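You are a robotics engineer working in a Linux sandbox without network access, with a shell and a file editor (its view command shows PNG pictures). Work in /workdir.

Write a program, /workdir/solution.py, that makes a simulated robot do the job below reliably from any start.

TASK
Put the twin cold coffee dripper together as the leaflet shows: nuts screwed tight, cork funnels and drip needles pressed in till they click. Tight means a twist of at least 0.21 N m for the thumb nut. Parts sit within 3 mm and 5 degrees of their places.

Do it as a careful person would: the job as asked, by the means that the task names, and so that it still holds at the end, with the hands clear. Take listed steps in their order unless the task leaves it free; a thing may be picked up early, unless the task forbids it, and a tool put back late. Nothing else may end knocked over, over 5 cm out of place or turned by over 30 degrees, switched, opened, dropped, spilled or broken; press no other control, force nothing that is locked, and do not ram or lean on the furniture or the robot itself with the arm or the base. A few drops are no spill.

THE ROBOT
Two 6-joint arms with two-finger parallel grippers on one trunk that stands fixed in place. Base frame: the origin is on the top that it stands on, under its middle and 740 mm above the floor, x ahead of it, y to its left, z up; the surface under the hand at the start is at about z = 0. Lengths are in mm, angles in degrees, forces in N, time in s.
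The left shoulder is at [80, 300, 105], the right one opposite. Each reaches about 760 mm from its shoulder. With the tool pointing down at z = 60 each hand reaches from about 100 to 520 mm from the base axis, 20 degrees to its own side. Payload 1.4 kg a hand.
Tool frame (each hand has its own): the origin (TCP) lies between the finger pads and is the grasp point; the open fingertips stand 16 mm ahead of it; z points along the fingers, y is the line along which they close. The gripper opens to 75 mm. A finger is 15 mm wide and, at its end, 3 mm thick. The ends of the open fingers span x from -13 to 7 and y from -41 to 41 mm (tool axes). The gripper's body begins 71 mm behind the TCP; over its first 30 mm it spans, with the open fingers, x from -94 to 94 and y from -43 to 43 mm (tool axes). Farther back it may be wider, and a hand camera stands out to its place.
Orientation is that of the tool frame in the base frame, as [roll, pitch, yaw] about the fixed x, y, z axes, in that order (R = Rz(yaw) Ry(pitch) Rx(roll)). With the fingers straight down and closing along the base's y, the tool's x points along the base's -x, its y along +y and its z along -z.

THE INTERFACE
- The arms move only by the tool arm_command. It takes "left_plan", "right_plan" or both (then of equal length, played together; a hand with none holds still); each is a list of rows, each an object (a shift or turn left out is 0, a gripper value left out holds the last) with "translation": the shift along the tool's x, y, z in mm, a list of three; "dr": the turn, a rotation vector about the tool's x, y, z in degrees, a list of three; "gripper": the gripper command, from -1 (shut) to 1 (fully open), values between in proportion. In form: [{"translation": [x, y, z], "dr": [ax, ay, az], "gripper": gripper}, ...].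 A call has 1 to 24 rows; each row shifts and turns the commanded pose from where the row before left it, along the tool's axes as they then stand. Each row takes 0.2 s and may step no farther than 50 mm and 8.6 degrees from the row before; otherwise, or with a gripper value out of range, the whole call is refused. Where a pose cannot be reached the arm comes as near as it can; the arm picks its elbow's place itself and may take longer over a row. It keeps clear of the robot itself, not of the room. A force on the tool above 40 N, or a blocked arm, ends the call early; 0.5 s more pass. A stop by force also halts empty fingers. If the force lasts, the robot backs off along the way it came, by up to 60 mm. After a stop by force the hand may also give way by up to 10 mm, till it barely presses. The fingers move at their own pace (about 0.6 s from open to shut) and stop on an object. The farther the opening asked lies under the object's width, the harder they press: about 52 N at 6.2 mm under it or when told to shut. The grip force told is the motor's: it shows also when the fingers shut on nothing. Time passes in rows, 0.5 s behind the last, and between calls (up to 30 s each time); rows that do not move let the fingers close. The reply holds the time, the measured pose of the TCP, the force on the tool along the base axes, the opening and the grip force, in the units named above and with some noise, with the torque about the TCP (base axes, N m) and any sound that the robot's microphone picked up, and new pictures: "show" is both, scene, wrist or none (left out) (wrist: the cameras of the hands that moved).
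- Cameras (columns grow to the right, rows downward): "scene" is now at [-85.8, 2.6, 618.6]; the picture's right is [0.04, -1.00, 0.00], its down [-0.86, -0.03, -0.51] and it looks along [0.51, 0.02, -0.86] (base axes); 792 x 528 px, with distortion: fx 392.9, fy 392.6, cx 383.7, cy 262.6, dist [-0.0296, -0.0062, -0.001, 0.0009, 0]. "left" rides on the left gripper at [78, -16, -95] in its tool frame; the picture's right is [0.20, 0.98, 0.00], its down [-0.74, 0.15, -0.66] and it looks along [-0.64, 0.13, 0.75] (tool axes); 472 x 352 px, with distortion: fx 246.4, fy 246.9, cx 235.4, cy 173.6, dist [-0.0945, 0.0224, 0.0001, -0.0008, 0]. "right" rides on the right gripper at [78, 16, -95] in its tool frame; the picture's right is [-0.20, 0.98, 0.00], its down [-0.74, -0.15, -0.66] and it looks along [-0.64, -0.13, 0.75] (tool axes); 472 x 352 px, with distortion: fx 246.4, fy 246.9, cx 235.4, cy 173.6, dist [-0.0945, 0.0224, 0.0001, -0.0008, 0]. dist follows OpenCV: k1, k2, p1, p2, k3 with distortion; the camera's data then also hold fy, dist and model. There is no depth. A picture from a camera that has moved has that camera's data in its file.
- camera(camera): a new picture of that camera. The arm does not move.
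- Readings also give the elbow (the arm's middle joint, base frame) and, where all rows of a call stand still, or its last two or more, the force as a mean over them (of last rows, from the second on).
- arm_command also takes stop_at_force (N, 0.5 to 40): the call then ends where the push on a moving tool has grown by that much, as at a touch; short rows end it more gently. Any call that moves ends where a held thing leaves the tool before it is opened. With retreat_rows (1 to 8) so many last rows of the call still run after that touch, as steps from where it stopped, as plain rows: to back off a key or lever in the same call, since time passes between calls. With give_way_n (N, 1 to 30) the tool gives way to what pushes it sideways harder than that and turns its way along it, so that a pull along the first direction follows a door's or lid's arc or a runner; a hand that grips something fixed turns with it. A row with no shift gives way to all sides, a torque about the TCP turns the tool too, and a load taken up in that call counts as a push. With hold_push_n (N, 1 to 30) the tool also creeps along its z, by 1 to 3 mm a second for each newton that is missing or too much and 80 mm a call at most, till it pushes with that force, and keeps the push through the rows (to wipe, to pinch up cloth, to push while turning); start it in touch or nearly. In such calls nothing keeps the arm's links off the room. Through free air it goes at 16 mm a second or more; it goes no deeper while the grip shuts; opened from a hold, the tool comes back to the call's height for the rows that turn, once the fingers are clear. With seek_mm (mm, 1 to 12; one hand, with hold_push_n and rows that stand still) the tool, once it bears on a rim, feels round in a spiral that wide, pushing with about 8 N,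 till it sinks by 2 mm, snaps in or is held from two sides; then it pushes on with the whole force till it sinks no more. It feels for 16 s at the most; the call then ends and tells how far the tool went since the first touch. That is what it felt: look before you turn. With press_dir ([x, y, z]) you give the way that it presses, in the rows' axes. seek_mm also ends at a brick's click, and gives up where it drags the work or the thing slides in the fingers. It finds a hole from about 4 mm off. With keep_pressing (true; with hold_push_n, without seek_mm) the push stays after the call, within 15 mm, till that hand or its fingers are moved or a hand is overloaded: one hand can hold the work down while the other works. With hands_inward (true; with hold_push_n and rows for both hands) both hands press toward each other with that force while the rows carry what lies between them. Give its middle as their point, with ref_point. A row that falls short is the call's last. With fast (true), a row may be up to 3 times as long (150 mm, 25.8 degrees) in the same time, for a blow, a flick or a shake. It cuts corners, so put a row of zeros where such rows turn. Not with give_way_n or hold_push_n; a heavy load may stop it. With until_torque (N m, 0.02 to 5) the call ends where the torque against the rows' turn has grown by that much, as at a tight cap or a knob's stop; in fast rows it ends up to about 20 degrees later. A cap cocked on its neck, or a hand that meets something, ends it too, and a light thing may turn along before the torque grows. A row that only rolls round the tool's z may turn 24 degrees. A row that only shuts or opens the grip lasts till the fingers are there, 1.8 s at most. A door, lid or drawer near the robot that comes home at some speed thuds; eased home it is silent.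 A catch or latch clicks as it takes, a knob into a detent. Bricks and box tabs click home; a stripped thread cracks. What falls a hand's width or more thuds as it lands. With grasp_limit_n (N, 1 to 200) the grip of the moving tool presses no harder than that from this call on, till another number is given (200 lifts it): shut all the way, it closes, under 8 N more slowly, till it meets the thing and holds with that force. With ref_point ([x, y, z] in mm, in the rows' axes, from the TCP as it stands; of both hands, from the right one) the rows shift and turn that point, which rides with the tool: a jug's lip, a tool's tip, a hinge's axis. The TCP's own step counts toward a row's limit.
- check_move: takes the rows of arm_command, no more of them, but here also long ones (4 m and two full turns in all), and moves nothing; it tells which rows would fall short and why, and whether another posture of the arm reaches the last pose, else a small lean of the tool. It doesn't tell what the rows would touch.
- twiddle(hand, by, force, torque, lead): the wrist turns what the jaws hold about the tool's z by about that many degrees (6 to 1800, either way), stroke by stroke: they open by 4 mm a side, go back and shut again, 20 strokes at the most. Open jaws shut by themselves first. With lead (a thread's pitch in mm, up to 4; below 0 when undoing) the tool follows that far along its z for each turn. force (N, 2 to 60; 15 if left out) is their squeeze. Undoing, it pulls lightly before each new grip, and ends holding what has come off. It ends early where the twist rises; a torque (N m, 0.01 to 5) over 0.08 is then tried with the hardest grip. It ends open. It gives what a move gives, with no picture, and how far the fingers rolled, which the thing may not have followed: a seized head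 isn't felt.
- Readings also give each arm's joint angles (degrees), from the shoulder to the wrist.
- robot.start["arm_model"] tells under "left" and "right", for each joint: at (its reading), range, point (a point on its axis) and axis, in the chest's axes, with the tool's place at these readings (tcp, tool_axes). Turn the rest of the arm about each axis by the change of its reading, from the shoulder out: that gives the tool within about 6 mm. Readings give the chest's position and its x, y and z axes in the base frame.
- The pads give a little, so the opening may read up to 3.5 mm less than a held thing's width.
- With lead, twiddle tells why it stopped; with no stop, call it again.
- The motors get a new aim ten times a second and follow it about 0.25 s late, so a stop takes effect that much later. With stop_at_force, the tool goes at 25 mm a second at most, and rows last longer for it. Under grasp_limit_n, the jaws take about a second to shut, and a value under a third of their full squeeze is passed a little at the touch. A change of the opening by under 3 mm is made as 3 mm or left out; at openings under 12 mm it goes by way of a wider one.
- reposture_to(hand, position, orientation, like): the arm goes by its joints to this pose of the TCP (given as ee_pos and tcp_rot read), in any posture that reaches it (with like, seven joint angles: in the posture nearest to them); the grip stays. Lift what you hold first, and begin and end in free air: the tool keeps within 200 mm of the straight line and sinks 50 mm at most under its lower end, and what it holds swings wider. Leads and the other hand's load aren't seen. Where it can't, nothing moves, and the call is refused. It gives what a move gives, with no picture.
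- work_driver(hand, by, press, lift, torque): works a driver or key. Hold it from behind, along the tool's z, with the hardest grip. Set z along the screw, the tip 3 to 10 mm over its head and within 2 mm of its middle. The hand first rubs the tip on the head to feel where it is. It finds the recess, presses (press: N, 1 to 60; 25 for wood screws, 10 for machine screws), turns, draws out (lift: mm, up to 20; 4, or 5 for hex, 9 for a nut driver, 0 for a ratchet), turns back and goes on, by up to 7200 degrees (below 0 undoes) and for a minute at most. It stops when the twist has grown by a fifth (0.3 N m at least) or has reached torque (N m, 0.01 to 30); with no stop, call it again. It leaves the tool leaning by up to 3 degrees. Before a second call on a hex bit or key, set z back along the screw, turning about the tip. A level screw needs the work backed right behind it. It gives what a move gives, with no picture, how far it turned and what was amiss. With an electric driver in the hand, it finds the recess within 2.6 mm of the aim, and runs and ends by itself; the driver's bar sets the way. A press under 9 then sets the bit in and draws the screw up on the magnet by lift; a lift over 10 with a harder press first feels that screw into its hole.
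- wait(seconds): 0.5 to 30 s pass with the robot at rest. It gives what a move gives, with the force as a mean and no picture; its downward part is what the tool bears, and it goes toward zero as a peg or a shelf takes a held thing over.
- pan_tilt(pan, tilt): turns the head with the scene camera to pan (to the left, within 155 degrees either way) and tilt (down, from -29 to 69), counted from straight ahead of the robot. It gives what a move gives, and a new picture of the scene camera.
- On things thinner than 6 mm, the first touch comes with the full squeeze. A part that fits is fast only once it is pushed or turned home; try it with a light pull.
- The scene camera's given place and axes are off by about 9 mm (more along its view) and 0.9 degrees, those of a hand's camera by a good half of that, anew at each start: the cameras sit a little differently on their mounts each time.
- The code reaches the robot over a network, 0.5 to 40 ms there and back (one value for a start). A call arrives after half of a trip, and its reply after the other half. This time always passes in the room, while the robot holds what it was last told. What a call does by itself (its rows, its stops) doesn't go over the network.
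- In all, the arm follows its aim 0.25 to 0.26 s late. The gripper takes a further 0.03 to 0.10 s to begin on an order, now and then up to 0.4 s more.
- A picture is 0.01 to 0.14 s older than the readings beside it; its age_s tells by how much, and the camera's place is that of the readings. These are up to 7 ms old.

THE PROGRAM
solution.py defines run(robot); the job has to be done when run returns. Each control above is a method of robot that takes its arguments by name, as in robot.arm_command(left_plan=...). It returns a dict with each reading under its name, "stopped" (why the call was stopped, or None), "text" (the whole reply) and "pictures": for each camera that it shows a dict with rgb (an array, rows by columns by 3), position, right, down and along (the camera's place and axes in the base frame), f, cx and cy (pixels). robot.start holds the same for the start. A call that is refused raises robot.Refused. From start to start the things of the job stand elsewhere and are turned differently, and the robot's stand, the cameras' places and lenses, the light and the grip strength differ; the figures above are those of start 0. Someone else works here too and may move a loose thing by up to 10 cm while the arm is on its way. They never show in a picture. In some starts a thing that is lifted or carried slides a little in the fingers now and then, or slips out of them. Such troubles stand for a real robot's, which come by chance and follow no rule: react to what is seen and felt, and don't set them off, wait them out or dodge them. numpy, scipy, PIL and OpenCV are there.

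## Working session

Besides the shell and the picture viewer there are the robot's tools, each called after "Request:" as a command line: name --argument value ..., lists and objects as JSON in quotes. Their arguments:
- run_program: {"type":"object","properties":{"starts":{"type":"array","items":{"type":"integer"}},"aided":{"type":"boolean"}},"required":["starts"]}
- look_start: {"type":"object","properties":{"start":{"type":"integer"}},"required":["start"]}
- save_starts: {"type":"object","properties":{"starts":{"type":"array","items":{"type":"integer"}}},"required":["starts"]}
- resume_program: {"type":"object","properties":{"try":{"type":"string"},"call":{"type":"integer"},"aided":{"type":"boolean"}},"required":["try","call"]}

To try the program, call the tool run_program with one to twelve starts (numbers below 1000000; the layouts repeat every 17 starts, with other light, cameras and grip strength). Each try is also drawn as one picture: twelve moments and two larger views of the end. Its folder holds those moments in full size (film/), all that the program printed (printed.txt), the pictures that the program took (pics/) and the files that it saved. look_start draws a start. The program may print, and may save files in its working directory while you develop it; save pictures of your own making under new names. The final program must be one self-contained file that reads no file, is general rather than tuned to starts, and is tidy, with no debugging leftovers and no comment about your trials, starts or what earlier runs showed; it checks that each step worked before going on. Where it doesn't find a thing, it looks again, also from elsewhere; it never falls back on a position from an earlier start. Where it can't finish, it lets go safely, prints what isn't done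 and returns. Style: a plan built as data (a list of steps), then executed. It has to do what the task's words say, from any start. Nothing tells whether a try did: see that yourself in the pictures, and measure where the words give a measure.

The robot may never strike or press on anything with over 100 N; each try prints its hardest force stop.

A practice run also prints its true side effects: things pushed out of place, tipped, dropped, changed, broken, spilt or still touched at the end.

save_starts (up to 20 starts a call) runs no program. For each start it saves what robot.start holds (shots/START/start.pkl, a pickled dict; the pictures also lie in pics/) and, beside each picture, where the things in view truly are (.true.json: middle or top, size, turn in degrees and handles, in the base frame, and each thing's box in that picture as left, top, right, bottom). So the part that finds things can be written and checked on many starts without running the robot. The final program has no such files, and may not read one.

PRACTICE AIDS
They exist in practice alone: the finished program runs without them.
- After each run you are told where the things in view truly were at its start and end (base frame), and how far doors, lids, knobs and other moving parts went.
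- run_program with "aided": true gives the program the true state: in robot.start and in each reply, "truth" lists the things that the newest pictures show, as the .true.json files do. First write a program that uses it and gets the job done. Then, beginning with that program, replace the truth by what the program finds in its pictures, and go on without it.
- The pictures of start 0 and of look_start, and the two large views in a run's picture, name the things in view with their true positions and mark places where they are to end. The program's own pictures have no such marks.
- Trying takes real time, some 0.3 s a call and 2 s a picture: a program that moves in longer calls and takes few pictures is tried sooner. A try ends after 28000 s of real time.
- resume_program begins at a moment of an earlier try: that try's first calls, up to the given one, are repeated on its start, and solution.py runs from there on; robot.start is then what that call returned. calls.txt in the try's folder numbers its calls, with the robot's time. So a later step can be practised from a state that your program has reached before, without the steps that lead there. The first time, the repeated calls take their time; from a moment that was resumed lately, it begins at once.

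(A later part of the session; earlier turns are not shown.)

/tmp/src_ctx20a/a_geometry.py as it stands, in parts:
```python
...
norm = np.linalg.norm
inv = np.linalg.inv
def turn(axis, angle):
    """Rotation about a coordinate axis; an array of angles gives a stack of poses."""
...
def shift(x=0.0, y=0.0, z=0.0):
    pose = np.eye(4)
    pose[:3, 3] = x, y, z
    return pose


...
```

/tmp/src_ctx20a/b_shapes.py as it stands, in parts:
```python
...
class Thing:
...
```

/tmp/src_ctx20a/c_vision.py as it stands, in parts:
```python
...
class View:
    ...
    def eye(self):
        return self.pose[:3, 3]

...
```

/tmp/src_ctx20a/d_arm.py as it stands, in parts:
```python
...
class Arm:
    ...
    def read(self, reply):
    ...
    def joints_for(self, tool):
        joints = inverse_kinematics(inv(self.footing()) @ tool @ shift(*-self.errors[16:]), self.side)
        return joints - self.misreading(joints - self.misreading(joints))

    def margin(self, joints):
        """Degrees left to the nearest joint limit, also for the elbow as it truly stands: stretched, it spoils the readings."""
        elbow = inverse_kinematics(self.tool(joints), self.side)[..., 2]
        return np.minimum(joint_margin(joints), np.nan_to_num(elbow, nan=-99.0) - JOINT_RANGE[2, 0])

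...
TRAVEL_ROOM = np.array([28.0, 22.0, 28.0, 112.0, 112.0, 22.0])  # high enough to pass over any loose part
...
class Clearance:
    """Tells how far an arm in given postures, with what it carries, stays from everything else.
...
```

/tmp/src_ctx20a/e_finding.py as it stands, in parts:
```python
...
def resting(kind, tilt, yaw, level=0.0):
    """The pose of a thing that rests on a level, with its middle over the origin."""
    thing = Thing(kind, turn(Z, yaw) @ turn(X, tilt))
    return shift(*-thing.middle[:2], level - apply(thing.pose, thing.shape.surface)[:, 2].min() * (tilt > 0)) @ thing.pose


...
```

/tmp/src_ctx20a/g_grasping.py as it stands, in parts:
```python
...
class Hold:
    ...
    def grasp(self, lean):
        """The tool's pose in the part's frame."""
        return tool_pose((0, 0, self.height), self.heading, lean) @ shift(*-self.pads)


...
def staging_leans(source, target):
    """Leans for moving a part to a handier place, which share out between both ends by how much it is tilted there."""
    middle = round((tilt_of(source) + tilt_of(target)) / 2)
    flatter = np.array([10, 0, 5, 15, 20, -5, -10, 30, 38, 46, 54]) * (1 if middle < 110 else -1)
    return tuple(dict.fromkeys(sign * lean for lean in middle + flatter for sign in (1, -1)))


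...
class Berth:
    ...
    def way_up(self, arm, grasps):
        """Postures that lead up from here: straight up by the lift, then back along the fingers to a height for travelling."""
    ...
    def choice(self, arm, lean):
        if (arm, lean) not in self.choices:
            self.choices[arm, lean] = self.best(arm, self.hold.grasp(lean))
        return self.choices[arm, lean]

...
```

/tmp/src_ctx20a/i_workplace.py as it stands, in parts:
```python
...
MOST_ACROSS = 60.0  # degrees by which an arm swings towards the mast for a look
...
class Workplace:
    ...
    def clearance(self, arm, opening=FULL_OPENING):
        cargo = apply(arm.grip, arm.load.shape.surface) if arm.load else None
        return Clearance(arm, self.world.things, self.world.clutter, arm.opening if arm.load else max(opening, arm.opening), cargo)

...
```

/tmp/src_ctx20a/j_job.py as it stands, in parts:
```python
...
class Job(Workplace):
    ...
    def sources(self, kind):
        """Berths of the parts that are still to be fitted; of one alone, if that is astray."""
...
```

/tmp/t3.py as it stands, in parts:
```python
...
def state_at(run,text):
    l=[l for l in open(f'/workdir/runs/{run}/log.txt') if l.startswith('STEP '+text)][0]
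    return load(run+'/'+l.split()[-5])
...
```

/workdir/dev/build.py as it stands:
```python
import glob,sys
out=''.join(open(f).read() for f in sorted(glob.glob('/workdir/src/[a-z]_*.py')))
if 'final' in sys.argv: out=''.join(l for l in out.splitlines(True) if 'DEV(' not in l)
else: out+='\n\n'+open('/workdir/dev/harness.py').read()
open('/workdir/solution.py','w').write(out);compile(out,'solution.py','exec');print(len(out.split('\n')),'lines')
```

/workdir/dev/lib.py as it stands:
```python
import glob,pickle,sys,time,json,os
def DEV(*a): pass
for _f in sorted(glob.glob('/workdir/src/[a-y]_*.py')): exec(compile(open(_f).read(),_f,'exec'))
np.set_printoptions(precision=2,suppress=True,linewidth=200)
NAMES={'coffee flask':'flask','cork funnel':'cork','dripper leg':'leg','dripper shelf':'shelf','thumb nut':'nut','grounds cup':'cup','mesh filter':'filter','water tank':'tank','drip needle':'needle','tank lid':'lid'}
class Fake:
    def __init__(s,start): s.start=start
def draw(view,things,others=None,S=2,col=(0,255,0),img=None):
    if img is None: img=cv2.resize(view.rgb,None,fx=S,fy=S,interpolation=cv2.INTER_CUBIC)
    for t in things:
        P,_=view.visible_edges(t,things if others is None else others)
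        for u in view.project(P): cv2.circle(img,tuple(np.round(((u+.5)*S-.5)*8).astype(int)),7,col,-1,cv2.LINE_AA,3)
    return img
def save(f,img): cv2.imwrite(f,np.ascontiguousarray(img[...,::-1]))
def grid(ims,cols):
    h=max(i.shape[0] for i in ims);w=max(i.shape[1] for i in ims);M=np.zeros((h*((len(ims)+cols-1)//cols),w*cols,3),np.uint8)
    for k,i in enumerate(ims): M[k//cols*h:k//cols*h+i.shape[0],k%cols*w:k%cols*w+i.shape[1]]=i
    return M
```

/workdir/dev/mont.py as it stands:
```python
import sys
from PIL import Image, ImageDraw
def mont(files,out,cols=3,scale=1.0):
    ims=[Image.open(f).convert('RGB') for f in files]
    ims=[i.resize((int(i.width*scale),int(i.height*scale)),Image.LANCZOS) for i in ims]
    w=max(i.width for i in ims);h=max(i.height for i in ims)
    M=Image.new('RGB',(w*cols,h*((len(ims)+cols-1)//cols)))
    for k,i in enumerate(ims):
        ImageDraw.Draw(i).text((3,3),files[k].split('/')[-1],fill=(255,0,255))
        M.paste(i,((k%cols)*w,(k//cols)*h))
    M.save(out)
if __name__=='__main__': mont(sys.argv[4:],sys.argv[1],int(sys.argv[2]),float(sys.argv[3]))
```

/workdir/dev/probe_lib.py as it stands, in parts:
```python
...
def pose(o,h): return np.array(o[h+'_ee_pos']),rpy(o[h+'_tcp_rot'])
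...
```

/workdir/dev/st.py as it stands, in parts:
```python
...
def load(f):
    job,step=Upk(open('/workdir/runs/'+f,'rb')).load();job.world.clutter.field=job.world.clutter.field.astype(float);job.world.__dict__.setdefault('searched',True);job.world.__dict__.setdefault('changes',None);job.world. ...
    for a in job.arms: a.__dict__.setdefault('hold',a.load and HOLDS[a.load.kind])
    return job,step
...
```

```bash
cd /workdir; export OMP_NUM_THREADS=1 OPENBLAS_NUM_THREADS=1; python3 dev/build.py >/dev/null; cat > /tmp/u1.py <<'E'
import sys; sys.argv=['x','y']
exec(open('/tmp/t3.py').read())
def why(job,arm,target,distance):
    grids = np.meshgrid(np.arange(0, 360, 20.0), [20.0, 35.0, 50.0, 65.0, 80.0], np.arange(0, 360, 30.0), [0.0, 50.0, 100.0])
    azimuth, elevation, roll, further = (grid.ravel() for grid in grids)
    cameras = shift(*target) @ turn(Z, azimuth) @ turn(Y, 90 + elevation)
    sights = cameras[:, :3, 2].copy()
    cameras[:, :3, 3] -= (distance + further)[:, None] * sights
    cameras = cameras @ turn(Z, roll) @ turn(X, -15)
    joints = arm.joints_for(cameras @ inv(arm.mount))
    a=arm.margin(joints) > 4; b=a&(arm.side * joints[:, 0] > -MOST_ACROSS); c=b&(elevation > 30 - 0.1 * target[2])
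    g=job.clearance(arm)(joints[c]); ok=g>TRAVEL_ROOM+15
    print(arm.name,target,distance,'reach',a.sum(),'across',b.sum(),'elev',c.sum(),'ok per col',ok.sum(0),'all',ok.all(1).sum(),'with +5',(g>TRAVEL_ROOM+5).all(1).sum(),'+0',(g>TRAVEL_ROOM).all(1).sum(), 'max',g.max(0) if len(g) else '')
for run,st,t in(('069_start206','fit the right cork',(92,-147,14)),('069_start205','fit the right nut',(199,309,14))):
    job,step=state_at(run,st)
    for arm in job.arms:
        print('shunned',len(arm.shunned))
        for d in (170,230,300): why(job,arm,np.array(t,float),d)
E
python3 /tmp/u1.py
```

```text
shunned 0
left [  92. -147.   14.] 170 reach 634 across 89 elev 72 ok per col [ 7 59 72  0  0 72] all 0 with +5 0 +0 0 max [ 60.    60.    60.   108.02 108.02  60.  ]
left [  92. -147.   14.] 230 reach 506 across 104 elev 79 ok per col [33 70 79 10 10 79] all 9 with +5 13 +0 16 max [ 60.    60.    60.   194.23 194.23  60.  ]
left [  92. -147.   14.] 300 reach 352 across 100 elev 72 ok per col [57 60 72 30 30 72] all 24 with +5 30 +0 34 max [ 60.    60.    60.   225.84 225.84  60.  ]
shunned 0
right [  92. -147.   14.] 170 reach 647 across 354 elev 290 ok per col [118   8 190   0   0 290] all 0 with +5 0 +0 0 max [ 60.    47.59  60.   108.93 108.93  60.  ]
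right [  92. -147.   14.] 230 reach 105 across 68 elev 42 ok per col [42  0 32  0  0 42] all 0 with +5 3 +0 5 max [ 60.    36.47  60.   118.78 118.78  60.  ]
right [  92. -147.   14.] 300 reach 0 across 0 elev 0 ok per col [0 0 0 0 0 0] all 0 with +5 0 +0 0 max 
shunned 0
left [199. 309.  14.] 170 reach 622 across 506 elev 470 ok per col [333  62 373   0   0 470] all 0 with +5 0 +0 0 max [ 60.    60.    60.   101.97 101.97  60.  ]
left [199. 309.  14.] 230 reach 58 across 46 elev 40 ok per col [40  0 40  0  0 40] all 0 with +5 0 +0 0 max [ 60.    24.73  60.   109.4  109.4   60.  ]
left [199. 309.  14.] 300 reach 0 across 0 elev 0 ok per col [0 0 0 0 0 0] all 0 with +5 0 +0 0 max 
shunned 0
right [199. 309.  14.] 170 reach 257 across 30 elev 17 ok per col [ 0 17 17  0  0 17] all 0 with +5 0 +0 0 max [14.72 60.   60.   95.12 95.12 60.  ]
right [199. 309.  14.] 230 reach 257 across 49 elev 27 ok per col [ 0 27 27  2  2 27] all 0 with +5 3 +0 3 max [ 42.89  60.    60.   149.5  149.5   60.  ]
right [199. 309.  14.] 300 reach 253 across 62 elev 36 ok per col [12 36 34 15 15 36] all 10 with +5 11 +0 12 max [ 60.   60.   60.  225.4 225.4  60. ]
```

```bash
cd /workdir/runs/069_start205; python3 ../../dev/mont.py /tmp/m.png 2 0.7 v016_approach.jpg v020_search.jpg v098_search.jpg v086_approach.jpg
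```

```text
(no output)
```

View /tmp/m.png

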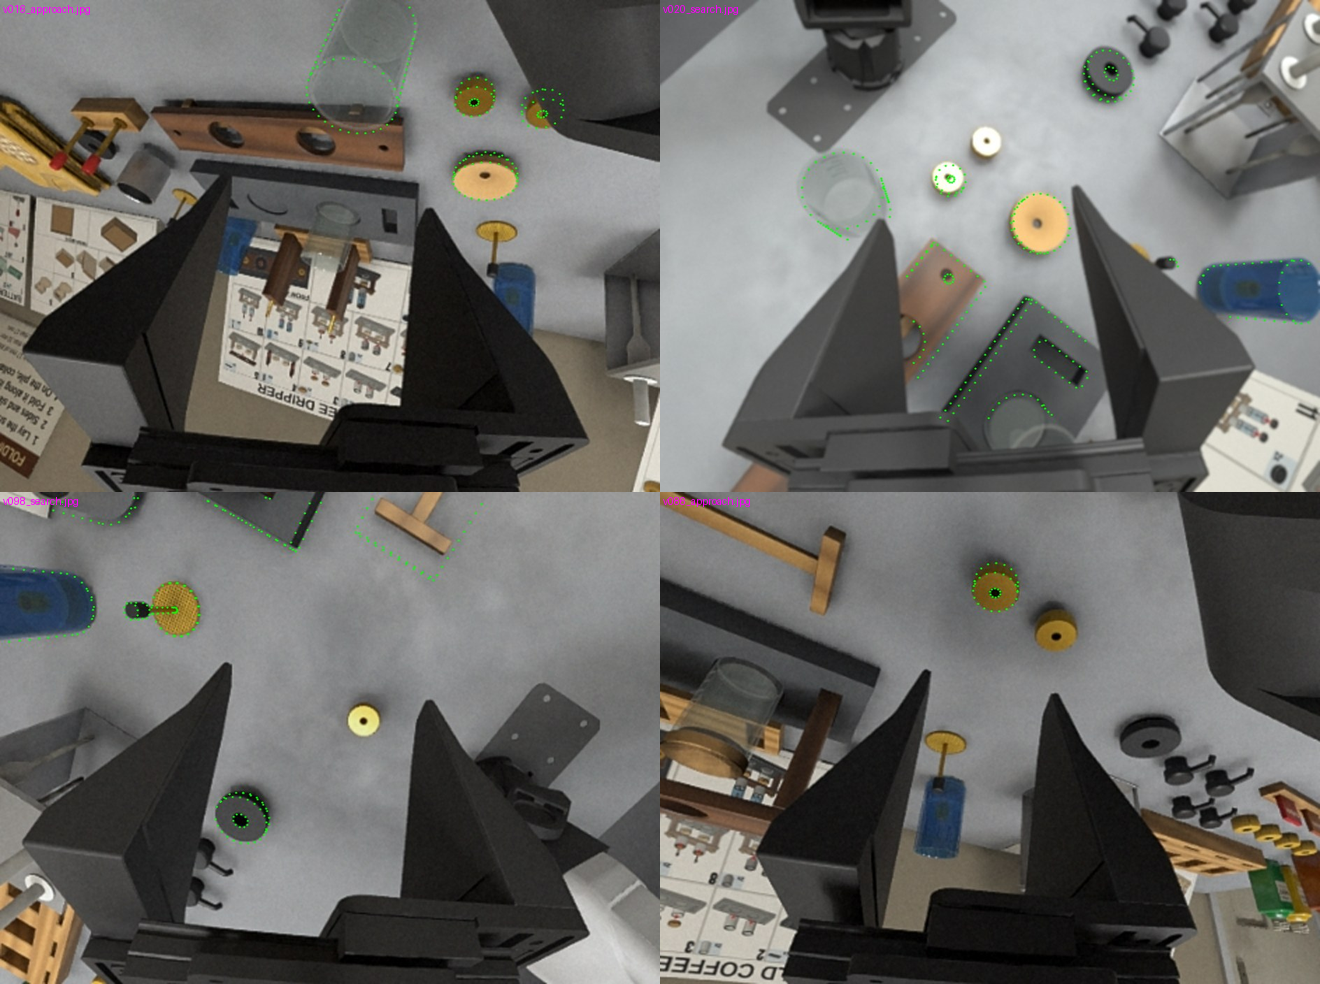

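```bash
cd /workdir; sed -n '/    def view/,/^    def [a-u]/p' src/d_arm.py | head -60; grep -n "LINK_BALLS =" -A6 src/d_arm.py; grep -n "def mask_hull" -A14 src/c_vision.py;  grep -n "def unhidden" -A12 src/c_vision.py; cat src/g_grasping.py
```

```text
    def view(self, reply=None):
        """The hand camera's picture, from the given reply or newly taken, with the fingers masked."""
        reply = reply or self.robot.camera(camera=self.name)
        view = View(reply["pictures"][self.name], self)
        view.pose = self.mount
        for sign in (1, -1):
            view.mask_hull(self.finger_points(FINGER_HULL * [1, sign, 1], sign, self.opening), 2)
        view.mask_hull(np.array([(x, y, z) for x in (-70, 7) for y in (-60, 60) for z in (-70, -74)], float), 3)
        view.screen = (shift(x=-8) @ self.mount)[X]
        view.reading, view.pose = self.joints, self.camera(self.joints)
        return view

    def find_camera_mount(self, reply):
31:LINK_BALLS = {
32-    1: [(0, 0, z, 46) for z in (0, 40, 80, 125, 170, 215, 264)],
33-    2: [(-40, 0, 40, 44)] + [(-60, 0, z, 36) for z in (85, 125, 165, 205)],
34-    3: [(0, 0, 0, 42), (0, 0, 40, 42)],
35-    4: [(-45, 0, 0, 34), (-72, 0, 0, 34)],
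36-    5: [(0, 0, 0, 42), (0, 0, 40, 40)],
37-}
110:    def mask_hull(self, points, margin):
111-        hull = cv2.convexHull(np.clip(self.project(points), -2e4, 2e4).round().astype(np.int32))
112-        cv2.fillConvexPoly(self.masked, hull, 1)
113-        cv2.polylines(self.masked, [hull], True, 1, 2 * margin + 1)
114-
115-    def normals(self, points, directions):
116-        along = self.project(points + 0.2 * directions) - self.project(points)
117-        return along[..., ::-1] * [1, -1] / np.maximum(norm(along, axis=-1, keepdims=True), 1e-9)
118-
119-    def contrast(self, pixels, normals, steps):
120-        """Strength of the edge across the normals at some steps along them, less what runs the other way."""
121-        pixels, normals = pixels[:, None], normals[:, None]
122-        gx, gy = (sample(image, pixels + normals * steps[:, None]) * sample(self.gain, pixels) for image in self.gradient)
123-        nx, ny = normals[..., :1], normals[..., 1:]
124-        across, along = (np.sqrt((g * g).mean(-1)) for g in (gx * nx + gy * ny, gx * ny - gy * nx))
95:    def unhidden(self, points, things):
96-        keep = self.shows(points)
97-        for thing in things:
98-            if keep.any() and thing.near_sight(points[keep], self.eye):
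99-                keep[keep] = ~thing.hides(points[keep], self.eye)
100-        return keep
101-
102-    def mask_balls(self, balls):
103-        local = apply(inv(self.pose), balls[:, :3])
104-        around = np.array([[np.cos(a), np.sin(a), 0] for a in np.arange(0, 2 * np.pi, 0.5)])
105-        for centre, radius in zip(local, balls[:, 3]):
106-            if centre[2] > radius + 20:
107-                facing = Rotation.align_vectors(centre[None], UP[None])[0].apply(around)


# ---------------------------------------------------------------------------
# Choosing the arm, and the way it holds a part
# ---------------------------------------------------------------------------
ANY_TURN = tuple(range(-180, 180, 10))
HALF_TURN = (0, 180)


@dataclass(frozen=True)
class Hold:
    """How the fingers take a kind of part."""
    height: float  # of the pads on the part
    depth: float  # of that place beyond the TCP
    width: float
    opening: float  # before and after the grip
    lift: float  # how far the part comes straight up from where it lay
    leans: tuple  # of the fingers against the part's axis, the best first
    proof: float = np.inf  # how much of a picture has to speak for it before the part counts as slid
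    turns: tuple = ANY_TURN  # about its axis, that leave the part the same
    heading: float = 0.0
    cant: float = 0.0  # by how much the part may hang askew above its place
    aside: float = -1.5  # of the pads' place along the tool's x

    @property
    def pads(self):
        return np.array([self.aside, 0.0, self.depth])

    def grasp(self, lean):
        """The tool's pose in the part's frame."""
        return tool_pose((0, 0, self.height), self.heading, lean) @ shift(*-self.pads)


HOLDS = {
    "flask": Hold(60, 4, 53.5, 75, 30, (15, 22, 8, 30, 38, 45, 52), 14),
    "cork": Hold(12, 10, 54.5, 75, 25, (10, 4, 16, 22), 7),
    "leg": Hold(90, 4, 15.5, 40, 22, (18, 14, 22, 10, 26, 30, 36), 4, HALF_TURN),
    "shelf": Hold(5, 10, 57.5, 75, 25, (25, 30, 20, 15, 10, 35), 15, HALF_TURN, heading=90, cant=8),
    "nut": Hold(11, 10, 26.5, 46, 25, (22, 16, 28, 10), 9),
    "cup": Hold(56, 4, 53.5, 75, 30, (28, 22, 35, 16, 42, 50), 8),
    "filter": Hold(54, 9, 11, 34, 25, (35, 28, 42, 22, 50, 56), 5),
    "tank": Hold(62, 4, 55.5, 75, 25, (35, 42, 28, 50, 56), 22),
    "needle": Hold(81, 9, 11, 34, 30, (50, 46, 54, 58, 62, 66), 7),
    "lid": Hold(13, 10, 54.5, 75, 25, (42, 39, 45, 36), 8),
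    "lying leg": Hold(75, 11, 55, 75, 22, (), turns=HALF_TURN, heading=90),
    "inverted flask": Hold(14, 4, 53.5, 75, 30, ()),
    "inverted cork": Hold(9, 12, 54.5, 75, 25, ()),
    "inverted nut": Hold(6.5, 12, 26.5, 46, 25, ()),
    "inverted cup": Hold(28, 4, 53.5, 75, 30, ()),
    "inverted tank": Hold(30, 4, 55.5, 75, 25, ()),
    "inverted lid": Hold(9, 12, 54.5, 75, 25, ()),
    "cork's top": Hold(20, 16.5, 26, 26, 18, (10, 4, 16, 22, 28), aside=4.5),  # the fingertips stand on it
}


def hold_for(kind, pose):
    stance = "" if tilt_of(pose) < 30 else "lying " if tilt_of(pose) < 150 else "inverted "
    return HOLDS.get(stance + kind, HOLDS[kind])


def staging_leans(source, target):
    """Leans for moving a part to a handier place, which share out between both ends by how much it is tilted there."""
    middle = round((tilt_of(source) + tilt_of(target)) / 2)
    flatter = np.array([10, 0, 5, 15, 20, -5, -10, 30, 38, 46, 54]) * (1 if middle < 110 else -1)
    return tuple(dict.fromkeys(sign * lean for lean in middle + flatter for sign in (1, -1)))


def raised(pose, height):
    return shift(z=height) @ pose


@dataclass(frozen=True, eq=False)
class Berth:
    """A pose at which a part is taken or left, and what surrounds it there."""
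    kind: str
    hold: Hold
    pose: np.ndarray
    lift: float  # how far the way up from there is straight
    obstacles: list
    clutter: Clutter
    close: list = ()  # things that the fingers are meant to come close to, the part itself first
    mates: list = None  # things that the part may touch as it is put there; None where it is only taken
    force: float = 0.0  # with which it is pressed home
    choices: dict = field(default_factory=dict, init=False)  # by arm and lean

    def way_up(self, arm, grasps):
        """Postures that lead up from here: straight up by the lift, then back along the fingers to a height for travelling."""
        hold = self.hold
        heights = np.linspace(0, self.lift, int(self.lift / 9) + 2)
        straight = [arm.eased(raised(self.pose @ grasps, height), hold.cant * (height > 0), hold.pads) for height in heights]
        hanging = max(((hold.height * UP - SHAPES[self.kind].surface) @ self.pose[Z, :3]).max(), 30 * (tilt_of(self.pose) > LYING))
        end = np.full(grasps.shape[:-2] + (6,), np.nan)
        for extra in (0, 10, -10, 20, -20, 30):
            high = arm.leaning_out(straight[-1], extra, hold.pads)
            back = np.maximum(TRAVEL_ROOM[LOAD_HEIGHT] + hanging - high[..., 2, 3], 25) / np.maximum(-high[..., 2, 2], 0.5)
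            high[..., :3, 3] -= back[..., None] * high[..., :3, 2]
            joints = arm.joints_for(high)
            end = np.where((np.isnan(end[..., 0]) & (arm.margin(joints) > 3))[..., None], joints, end)
        postures = arm.joints_for(np.array(straight))
        return np.stack([*postures, *np.linspace(postures[-1], end, SLANT_STEPS + 1)[1:]], -2)

    def merits(self, arm, grasps):
        """How good each of some grasps, which differ by a turn about the part's axis, is; far below zero where it will not do."""
        ways = self.way_up(arm, grasps)
        pressing = ways[:, 0] + self.force * arm.give(ways[:, 0], self.hold.pads)
        margin = np.minimum(arm.margin(ways).min(1), joint_margin(pressing))
        uneven = np.abs((self.pose @ grasps)[:, Z, Y])  # one finger is lower than the other
        merits, usable = np.full(len(ways), -999.0), (margin > 2) & (uneven < 0.55)
        if usable.any():
            cargo = None if self.mates is None else apply(inv(grasps[0]), SHAPES[self.kind].surface)
            samples = ways[usable][:, [0, *range(-SLANT_STEPS - 1, 0)]]
            clearance = Clearance(arm, self.obstacles, self.clutter, self.hold.opening, cargo, self.close, self.mates or ())
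            things, body, room, height, _, shunned = clearance(samples).min(1).T
            gap, body = np.minimum(things, height + CLOSE_BONUS), np.minimum(body, shunned)
            awkward = np.abs(samples[:, 0, 4:]) @ [0.04, 0.03] + 25 * uneven[usable]
            for posture in arm.shunned:
                awkward += 0.25 * np.maximum(80 - travel(ways[usable], posture).min(1), 0)
            if self.force:
                awkward += 14 * np.maximum(arm.softness(samples[:, 0], self.hold.pads) - 4.5, 0)
            merits[usable] = (np.minimum(margin[usable], 8) + np.minimum(gap, 14) + 0.5 * np.minimum(body - 20, 0) + 2 * np.minimum(body - 1, 0)
                              + 0.3 * np.minimum(room, 25) + 0.8 * np.minimum(room, 0) - awkward - 500 * ((gap < 4) | (body < -10) | (room < -50)))
        return merits

    def best(self, arm, grasp):
        """The best way for an arm to turn a grasp about the part's axis: its merit, and the turned grasp."""
        grasps = turn(Z, np.array(self.hold.turns, float)) @ grasp
        merits = self.merits(arm, grasps)
        return merits.max(), grasps[merits.argmax()]

    def choice(self, arm, lean):
        if (arm, lean) not in self.choices:
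            self.choices[arm, lean] = self.best(arm, self.hold.grasp(lean))
        return self.choices[arm, lean]

    def as_source(self):
        return replace(self, hold=hold_for(self.kind, self.pose), mates=None)


@dataclass(frozen=True)
class Carry:
    """One way to take a part so that it can be brought to another berth."""
    merit: float
    source: Berth = None
    target: Berth = None
    arm: Arm = None
    grasp: np.ndarray = None


SLANT_STEPS = 5
FULL_MERIT, NO_MERIT = 29.5, -100.0  # of a berth that leaves nothing to be desired, and of one that will not do
GOOD_MERIT, DETOUR = 10.0, 15.0  # the merit of a carry that needs no stop on the way, and what such a stop costs
MOST_TURN = 115.0  # by which one carry can right a part


def best_carry(sources, target, arms, staging=False):
    """The best way to bring one of the parts to the target, preferring the first arm; it has no arm where there is none."""
    leans = staging_leans(sources[0].pose, target.pose) if staging else target.hold.leans
    options = sorted(((0.4 if staging else 1.4) * number + 3 * rank, rank, lean) for rank in range(len(arms)) for number, lean in enumerate(leans))
    best = Carry(NO_MERIT)
    for cost, rank, lean in options:
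        for source in sources if 2 * FULL_MERIT - cost > best.merit + 2 else ():
            merit, grasp = source.choice(arms[rank], lean)
            if merit + FULL_MERIT - cost > best.merit + 2:
                merit += target.choice(arms[rank], lean)[0] - cost
                best = max(best, Carry(merit, source, target, arms[rank], grasp), key=lambda carry: carry.merit)
    return best
```

```bash
cd /workdir; show(){ grep -vE '^  #' runs/$1/log.txt | grep -vE '^(poise|lower|goal|route|twist|press|STACK|settle|inhand|locate|   thing|   errors|fixture|calibration|stand|pinpoint|softness|bring|gripped|free|stance)' | sed -n "/$2/,\$p" | head -$3 | cut -c1-170; }; show 069_start209 'NOTE dropped nut' 48
```

```text
NOTE dropped nut [224.67 431.77  67.8 ] None
TROUBLE fit the left nut dropped for practice
lost nut [224.26 431.86  67.6 ]
STEP fit the left nut state_183.pkl sim 390.1 real 550
   pic v076_changes.jpg
   pic v077_changes.jpg
   pic v078_changes.jpg
search ['nut'] [224.3  431.94  15.  ]
   pic v079_search.jpg
fallen nut [(1.48, array([230.21, 445.35,   8.  ]), 0), (0.85, array([230.19, 446.18,   8.  ]), 180), (0.7, array([599.72, 380.2 ,   8.  ]), 0), (0.7, array([604.83, 374.
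examined nut [230.21 445.35   8.  ] 0.0 [226.41 445.37  10.56] 0.0 0.66
examined nut [227.21 445.35   8.  ] 0.0 [226.4  445.38  10.6 ] 0.0 0.66
examined nut [227.21 445.35   8.  ] 0.0 [226.4  445.38  10.6 ] 0.0 0.66
examined nut [236.21 442.35   8.  ] 0.0 [226.45 445.4   10.6 ] 0.0 0.66
   truth nut [489.0, 483.0, 8.0] [0.0, 16.0] tilt 0 yaw 27.0 | believed-true [-262.59  -37.63] 2.6 tilt 0.0
   pic v080_identify.jpg
   pic v081_identify.jpg
take nut [226.41 445.37   2.56] left 56.91 22.0 60.0 to [376.07 388.81 142.  ] 0.0
review nut [226.41 445.37   2.56] [ 1.06 -2.7   0.  ] 0.89
review lid [406.22 474.2    0.  ] [ 0.02 -1.36  0.  ] 0.79
review cup [315.1  471.09  -0.  ] [ 0.21 -0.19  0.  ] 0.43
   pic v082_approach.jpg
review nut [227.46 442.67   2.56] [-0.46 -1.65  0.  ] 0.76
way up 0.0 [90.55  1.64] [75.28  0.85]
   pic v083_look.jpg
   truth nut [489.0, 483.0, 8.0] [0.0, 16.0] tilt 0 yaw 27.0 | believed-true [-260.92  -39.16] 0.2 tilt 0.0
TROUBLE fit the left nut the left arm was stopped in row 7 (left hand): the held thing left the tool; the commanded pose is now the measured one
lost nut [219.09 423.46  83.53]
STEP fit the left nut state_201.pkl sim 438.9 real 614
   pic v084_changes.jpg
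   pic v085_changes.jpg
   pic v086_changes.jpg
search ['nut'] [219.16 423.53  15.  ]
   pic v087_search.jpg
fallen nut [(1.58, array([189.02, 381.95,   8.  ]), 0), (0.84, array([182.59, 375.63,   8.  ]), 0), (0.84, array([182.62, 372.94,   8.  ]), 0), (0.79, array([187.6 , 380.
examined nut [365.34 274.23  35.  ] 0.0 [367.88 282.39  35.16] 0.0 0.07
examined nut [362.34 241.23   8.  ] 0.0 [362.34 241.23   8.  ] 0.0 0.0
examined nut [374.34 247.23   8.  ] 0.0 [374.34 247.23   8.  ] 0.0 0.0
examined nut [404.34 277.23   8.  ] 0.0 [404.34 277.23   8.  ] 0.0 0.0
   truth nut [489.0, 483.0, 8.0] [0.0, 16.0] tilt 0 yaw 27.0 | believed-true [-121.12 -200.61] 27.2 tilt 0.0
   pic v088_identify.jpg
   pic v089_identify.jpg
search ['nut'] [150. 520.  15.]
   pic v090_search.jpg
fallen nut [(1.29, array([186.62, 381.65,   8.  ]), 0), (1.28, array([184.86, 384.54,  12.55]), 90), (0.84, array([182.59, 375.63,   8.  ]), 0), (0.84, array([182.62, 372
search ['nut'] [130. 340.  15.]
search ['nut'] [ 50. 620.  15.]
   pic v091_search.jpg
```

```bash
cd /workdir; show(){ grep -vE '^  #' runs/$1/log.txt | grep -vE '^(poise|lower|goal|route|twist|press|STACK|settle|inhand|locate|   thing|   errors|fixture|calibration|stand|pinpoint|softness|bring|gripped|free|stance)' | sed -n "/$2/,\$p" | head -$3 | cut -c1-150; }; show 069_start201 'NOTE dropped tank' 24; echo =====; show 069_start207 'NOTE dropped lid' 75 | grep -v "pic v.*changes"
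```

```text
NOTE dropped tank [369.63 323.43 213.87] None
TROUBLE fit the left tank dropped for practice
lost tank [369.64 323.23 213.97]
STEP fit the left tank state_375.pkl sim 790.8 real 1261
   pic v124_changes.jpg
   pic v125_changes.jpg
   pic v126_changes.jpg
search ['tank'] [369.81 323.18 219.  ]
   pic v127_search.jpg
fallen tank [(1.14, array([491.85, 634.88,  27.7 ]), 90), (0.78, array([394.62, 131.6 ,  74.5 ]), 0), (0.74, array([348.88, 625.45,  47.5 ]), 0), (0.7
examined tank [491.85 634.88  27.7 ] 90.0 [490.69 634.33  25.28] 90.0 0.46
examined tank [488.85 631.88  27.7 ] 90.0 [490.78 634.35  25.28] 90.0 0.45
examined tank [482.85 631.88  27.7 ] 90.0 [490.77 634.34  25.27] 90.0 0.45
examined tank [494.85 634.88  27.7 ] 90.0 [490.86 634.24  25.37] 90.0 0.45
   truth tank [491.0, 630.0, 28.0] [-9.0, 66.0] tilt 90 yaw 99.0 | believed-true [-0.31  4.33] 34.3 tilt 90.0
   pic v128_identify.jpg
   pic v129_identify.jpg
lost tank [537.71 641.09  25.28]
TROUBLE fit the left tank neither hand can get at the tank where it seems to be
STEP fit the left tank state_385.pkl sim 835.6 real 1322
   pic v130_changes.jpg
   pic v131_changes.jpg
   pic v132_changes.jpg
search ['tank'] [490.69 634.33  15.  ]
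=====
NOTE dropped lid [585.87 -32.51  46.76] None
TROUBLE fit the left lid dropped for practice
lost lid [585.6  -31.6   45.18]
STEP fit the left lid state_543.pkl sim 1196.4 real 1962
search ['lid'] [585.77 -31.68  15.  ]
   pic v193_search.jpg
fallen lid [(1.4, array([609.03, -45.94,   8.  ]), 0), (0.85, array([586.76, -23.08,   8.  ]), 0), (0.82, array([613.07, -46.33,   8.  ]), 180), (0.77
search ['lid'] [490.  20.  15.]
   pic v194_search.jpg
fallen lid [(1.5, array([612.8 , -42.14,   8.  ]), 0), (0.85, array([586.76, -23.08,   8.  ]), 0), (0.77, array([615.7 , -46.51,   8.  ]), 180), (0.77
examined lid [397.06 123.91  35.  ] 0.0 [365.12 144.14  41.15] 27.94 0.09
examined lid [385.06 114.91  27.24] 85.0 [386.25 119.31  26.26] 102.58 0.16
examined lid [385.06 111.91  51.24] 85.0 [389.14 115.71  44.43] 93.08 0.18
examined lid [391.06 120.91  27.24] 85.0 [388.44 116.97  25.3 ] 85.0 0.32
   truth lid [609.0, -40.0, 8.0] [0.0, 16.0] tilt 0 yaw 161.0 | believed-true [-220.56  156.97] 24.6 tilt 85.0
   pic v195_identify.jpg
   pic v196_identify.jpg
search ['lid'] [110. 520.  15.]
   pic v197_search.jpg
fallen lid [(0.85, array([586.76, -23.08,   8.  ]), 0), (0.77, array([397.06, 123.91,  35.  ]), 0), (0.76, array([596.38, 230.09,   8.  ]), 0), (0.76,
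examined lid [241.62  23.12  35.  ] 0.0 [227.4   22.56  12.27] 50.65 0.13
examined lid [244.62  41.12  27.24] 85.0 [239.43  41.08  26.47] 85.0 0.16
examined lid [241.62  35.12  51.24] 85.0 [236.03  32.24  50.39] 85.0 0.12
examined lid [247.62  44.12  27.24] 85.0 [241.69  45.47  26.83] 85.0 0.14
   truth lid [609.0, -40.0, 8.0] [0.0, 16.0] tilt 0 yaw 161.0 | believed-true [-369.57   81.08] 25.8 tilt 85.0
   pic v198_identify.jpg
   pic v199_identify.jpg
examined lid [241.51  72.72  35.  ] 0.0 [230.19  70.09   4.31] 36.59 0.0
examined lid [250.51  51.72  27.24] 85.0 [242.58  45.4   15.49] 86.72 0.19
examined lid [250.51  63.72  51.24] 85.0 [252.04  65.7   60.72] 91.07 0.09
examined lid [244.51  63.72  27.24] 85.0 [238.35  65.48  29.4 ] 85.0 0.12
   truth lid [609.0, -40.0, 8.0] [0.0, 16.0] tilt 0 yaw 161.0 | believed-true [-370.65  105.48] 28.7 tilt 85.0
   pic v200_identify.jpg
   pic v201_identify.jpg
search ['lid'] [550. 540.  15.]
   pic v202_search.jpg
fallen lid [(0.85, array([586.76, -23.08,   8.  ]), 0), (0.77, array([397.06, 123.91,  35.  ]), 0), (0.76, array([596.38, 230.09,   8.  ]), 0), (0.76,
search ['lid'] [550. 660.  15.]
   pic v203_search.jpg
fallen lid [(0.85, array([586.76, -23.08,   8.  ]), 0), (0.77, array([397.06, 123.91,  35.  ]), 0), (0.76, array([596.38, 230.09,   8.  ]), 0), (0.76,
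search ['lid'] [ 50. 660.  15.]
   pic v204_search.jpg
fallen lid [(0.85, array([586.76, -23.08,   8.  ]), 0), (0.77, array([397.06, 123.91,  35.  ]), 0), (0.76, array([596.38, 230.09,   8.  ]), 0), (0.76,
search ['lid'] [230. 460.  15.]
   pic v205_search.jpg
fallen lid [(0.85, array([586.76, -23.08,   8.  ]), 0), (0.77, array([397.06, 123.91,  35.  ]), 0), (0.76, array([596.38, 230.09,   8.  ]), 0), (0.76,
search ['lid'] [150. -60.  15.]
   pic v206_search.jpg
fallen lid [(0.85, array([586.76, -23.08,   8.  ]), 0), (0.77, array([397.06, 123.91,  35.  ]), 0), (0.76, array([596.38, 230.09,   8.  ]), 0), (0.76,
search ['lid'] [450. 460.  15.]
   pic v207_search.jpg
fallen lid [(0.85, array([586.76, -23.08,   8.  ]), 0), (0.77, array([397.06, 123.91,  35.  ]), 0), (0.76, array([596.38, 230.09,   8.  ]), 0), (0.76,
search ['lid'] [190. 200.  15.]
   pic v208_search.jpg
fallen lid [(0.85, array([586.76, -23.08,   8.  ]), 0), (0.77, array([397.06, 123.91,  35.  ]), 0), (0.76, array([596.38, 230.09,   8.  ]), 0), (0.76,
search ['lid'] [690. 360.  15.]
search ['lid'] [510. 160.  15.]
   pic v209_search.jpg
fallen lid [(0.85, array([586.76, -23.08,   8.  ]), 0), (0.77, array([397.06, 123.91,  35.  ]), 0), (0.76, array([596.38, 230.09,   8.  ]), 0), (0.76,
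search ['lid'] [ -30. -100.   15.]
search ['lid'] [710.  20.  15.]
take lid [483.8  400.85  -0.  ] left 43.77 42.0 -50.0 to [372.67 314.09 272.  ] 0.0
review lid [483.8  400.85  -0.  ] [0.96 3.41 0.  ] 0.86
   pic v210_approach.jpg
review lid [484.76 404.26  -0.  ] [-0.78 -0.1   0.  ] 0.56
way up 0.0 [195.26   1.54] [94.04  0.45]
   pic v211_look.jpg
   truth lid [484.0, 407.0, 8.0] [0.0, 16.0] tilt 0 yaw -155.0 | believed-true [ 1.58 -4.19] -1.1 tilt 0.0
   truth lid [435.0, 462.0, 98.0] [88.0, 107.0] tilt 2 yaw -155.0 | believed-true [ 1.63 -3.1 ] 5.3 tilt 2.2
   pic v212_inhand.jpg
SLID [-1.34  1.34 -3.03] 27.06
TROUBLE fit the left lid the lid has slid in the fingers
```

```bash
cd /workdir; export OMP_NUM_THREADS=1 OPENBLAS_NUM_THREADS=1; cd runs/069_start201; python3 ../../dev/mont.py /tmp/m.png 2 0.6 v124_changes.jpg v127_search.jpg v128_identify.jpg v129_identify.jpg; cd ../..; grep -n "lost tank" -B12 runs/069_start201/log.txt | grep -E "free|stance" | tail -8 | cut -c1-120
cat > /tmp/u2.py <<'E'
import sys; sys.argv=['x','y']
exec(open('/tmp/t3.py').read())
job,step=load('069_start201/state_385.pkl');w=job.world
print([(t.kind,t.foot.round().tolist()) for t in w.things if t.foot[1]>400],[ (t.kind,t.foot.round()) for t in w.clutter.furniture])
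foot=np.array([537.7,641.1,25.3]);mid=np.array([490.7,634.3,25.3]);ax=(mid-foot)/norm(mid-foot)
for sign in (1,-1):
    yaw=np.degrees(np.arctan2(sign*ax[0],-sign*ax[1]))
    t=Thing('tank',shift(*mid[:2])@resting('tank',90,yaw));print(t.foot,t.middle)
    w.things.append(t);src=job.sources('tank')[0]
    for arm in job.arms:
      if arm.name=='left':
        for lean in staging_leans(src.pose,np.eye(4)):
            grasps=turn(Z,np.array(src.hold.turns,float))@src.hold.grasp(lean)
            ways=src.way_up(arm,grasps);m=arm.margin(ways).min(1);un=np.abs((src.pose@grasps)[:,Z,Y]);us=(m>2)&(un<.55)
            g=Clearance(arm,src.obstacles,src.clutter,75,None,src.close)(ways[us][:,[0,*range(-6,0)]]).min(1) if us.any() else np.zeros((0,6))
            print(lean,us.sum(),src.choice(arm,lean)[0].round(1),g[np.argmax(np.minimum(g[:,0],g[:,3]+8))].round() if len(g) else '')
    w.things.remove(t)
E
python3 /tmp/u2.py
```

```text
1381-free 180 [480.9  633.5   24.41] 90.67 96.52 -2.41 0
1431-free 180 [489.49 634.74  24.35] 93.65 110.12 0.19 0
1433-free 0 [487.87 634.55  24.55] 90.0 100.13 0.85 0
1434-free 0 [489.06 634.75  24.32] 93.43 109.33 0.33 0
1435-free 0 [488.93 634.7   24.31] 92.48 108.71 0.41 0
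1436-free 180 [487.52 634.58  24.28] 90.0 80.96 -1.05 0
1437-free 180 [487.37 634.69  23.94] 90.32 85.72 -1.1 0
1438-free 180 [487.19 634.67  23.95] 91.1 92.5 -1.23 0
[('tank', [589.0, 542.0, -0.0]), ('lid', [405.0, 472.0, 0.0])] [('pump stand', array([391., 699.,   0.]))]
[537.71 641.1   27.7 ] [490.7 634.3  27.7]
55 0 -999.0 
-55 6 -544.0 [-15.  60. -21.  -5.  -5.  60.]
45 0 -999.0 
-45 7 -554.0 [-20.  60. -26.  -4.  -4.  60.]
50 0 -999.0 
-50 7 -550.0 [-17.  60. -25.  -5.  -5.  60.]
60 0 -999.0 
-60 5 -536.3 [-11.  60. -18.  -5.  -5.  60.]
65 0 -999.0 
-65 4 -531.3 [ -8.  60. -15.  -5.  -5.  60.]
40 0 -999.0 
-40 7 -557.7 [-21.  60. -28.  -4.  -4.  60.]
35 0 -999.0 
-35 7 -562.5 [-23.  60. -30.  -4.  -4.  60.]
75 0 -999.0 
-75 3 -504.9 [ 1. 60.  2. -5. -5. 60.]
83 0 -999.0 
-83 1 -501.0 [ 2. 60. 12. -4. -4. 60.]
91 0 -999.0 
-91 0 -999.0 
99 0 -999.0 
-99 0 -999.0 
[443.69 627.5   27.7 ] [490.7 634.3  27.7]
55 0 -999.0 
-55 0 -999.0 
45 0 -999.0 
-45 0 -999.0 
50 0 -999.0 
-50 0 -999.0 
60 0 -999.0 
-60 0 -999.0 
65 0 -999.0 
-65 0 -999.0 
40 0 -999.0 
-40 0 -999.0 
35 0 -999.0 
-35 0 -999.0 
75 0 -999.0 
-75 0 -999.0 
83 0 -999.0 
-83 0 -999.0 
91 0 -999.0 
-91 0 -999.0 
99 0 -999.0 
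-99 0 -999.0 
```

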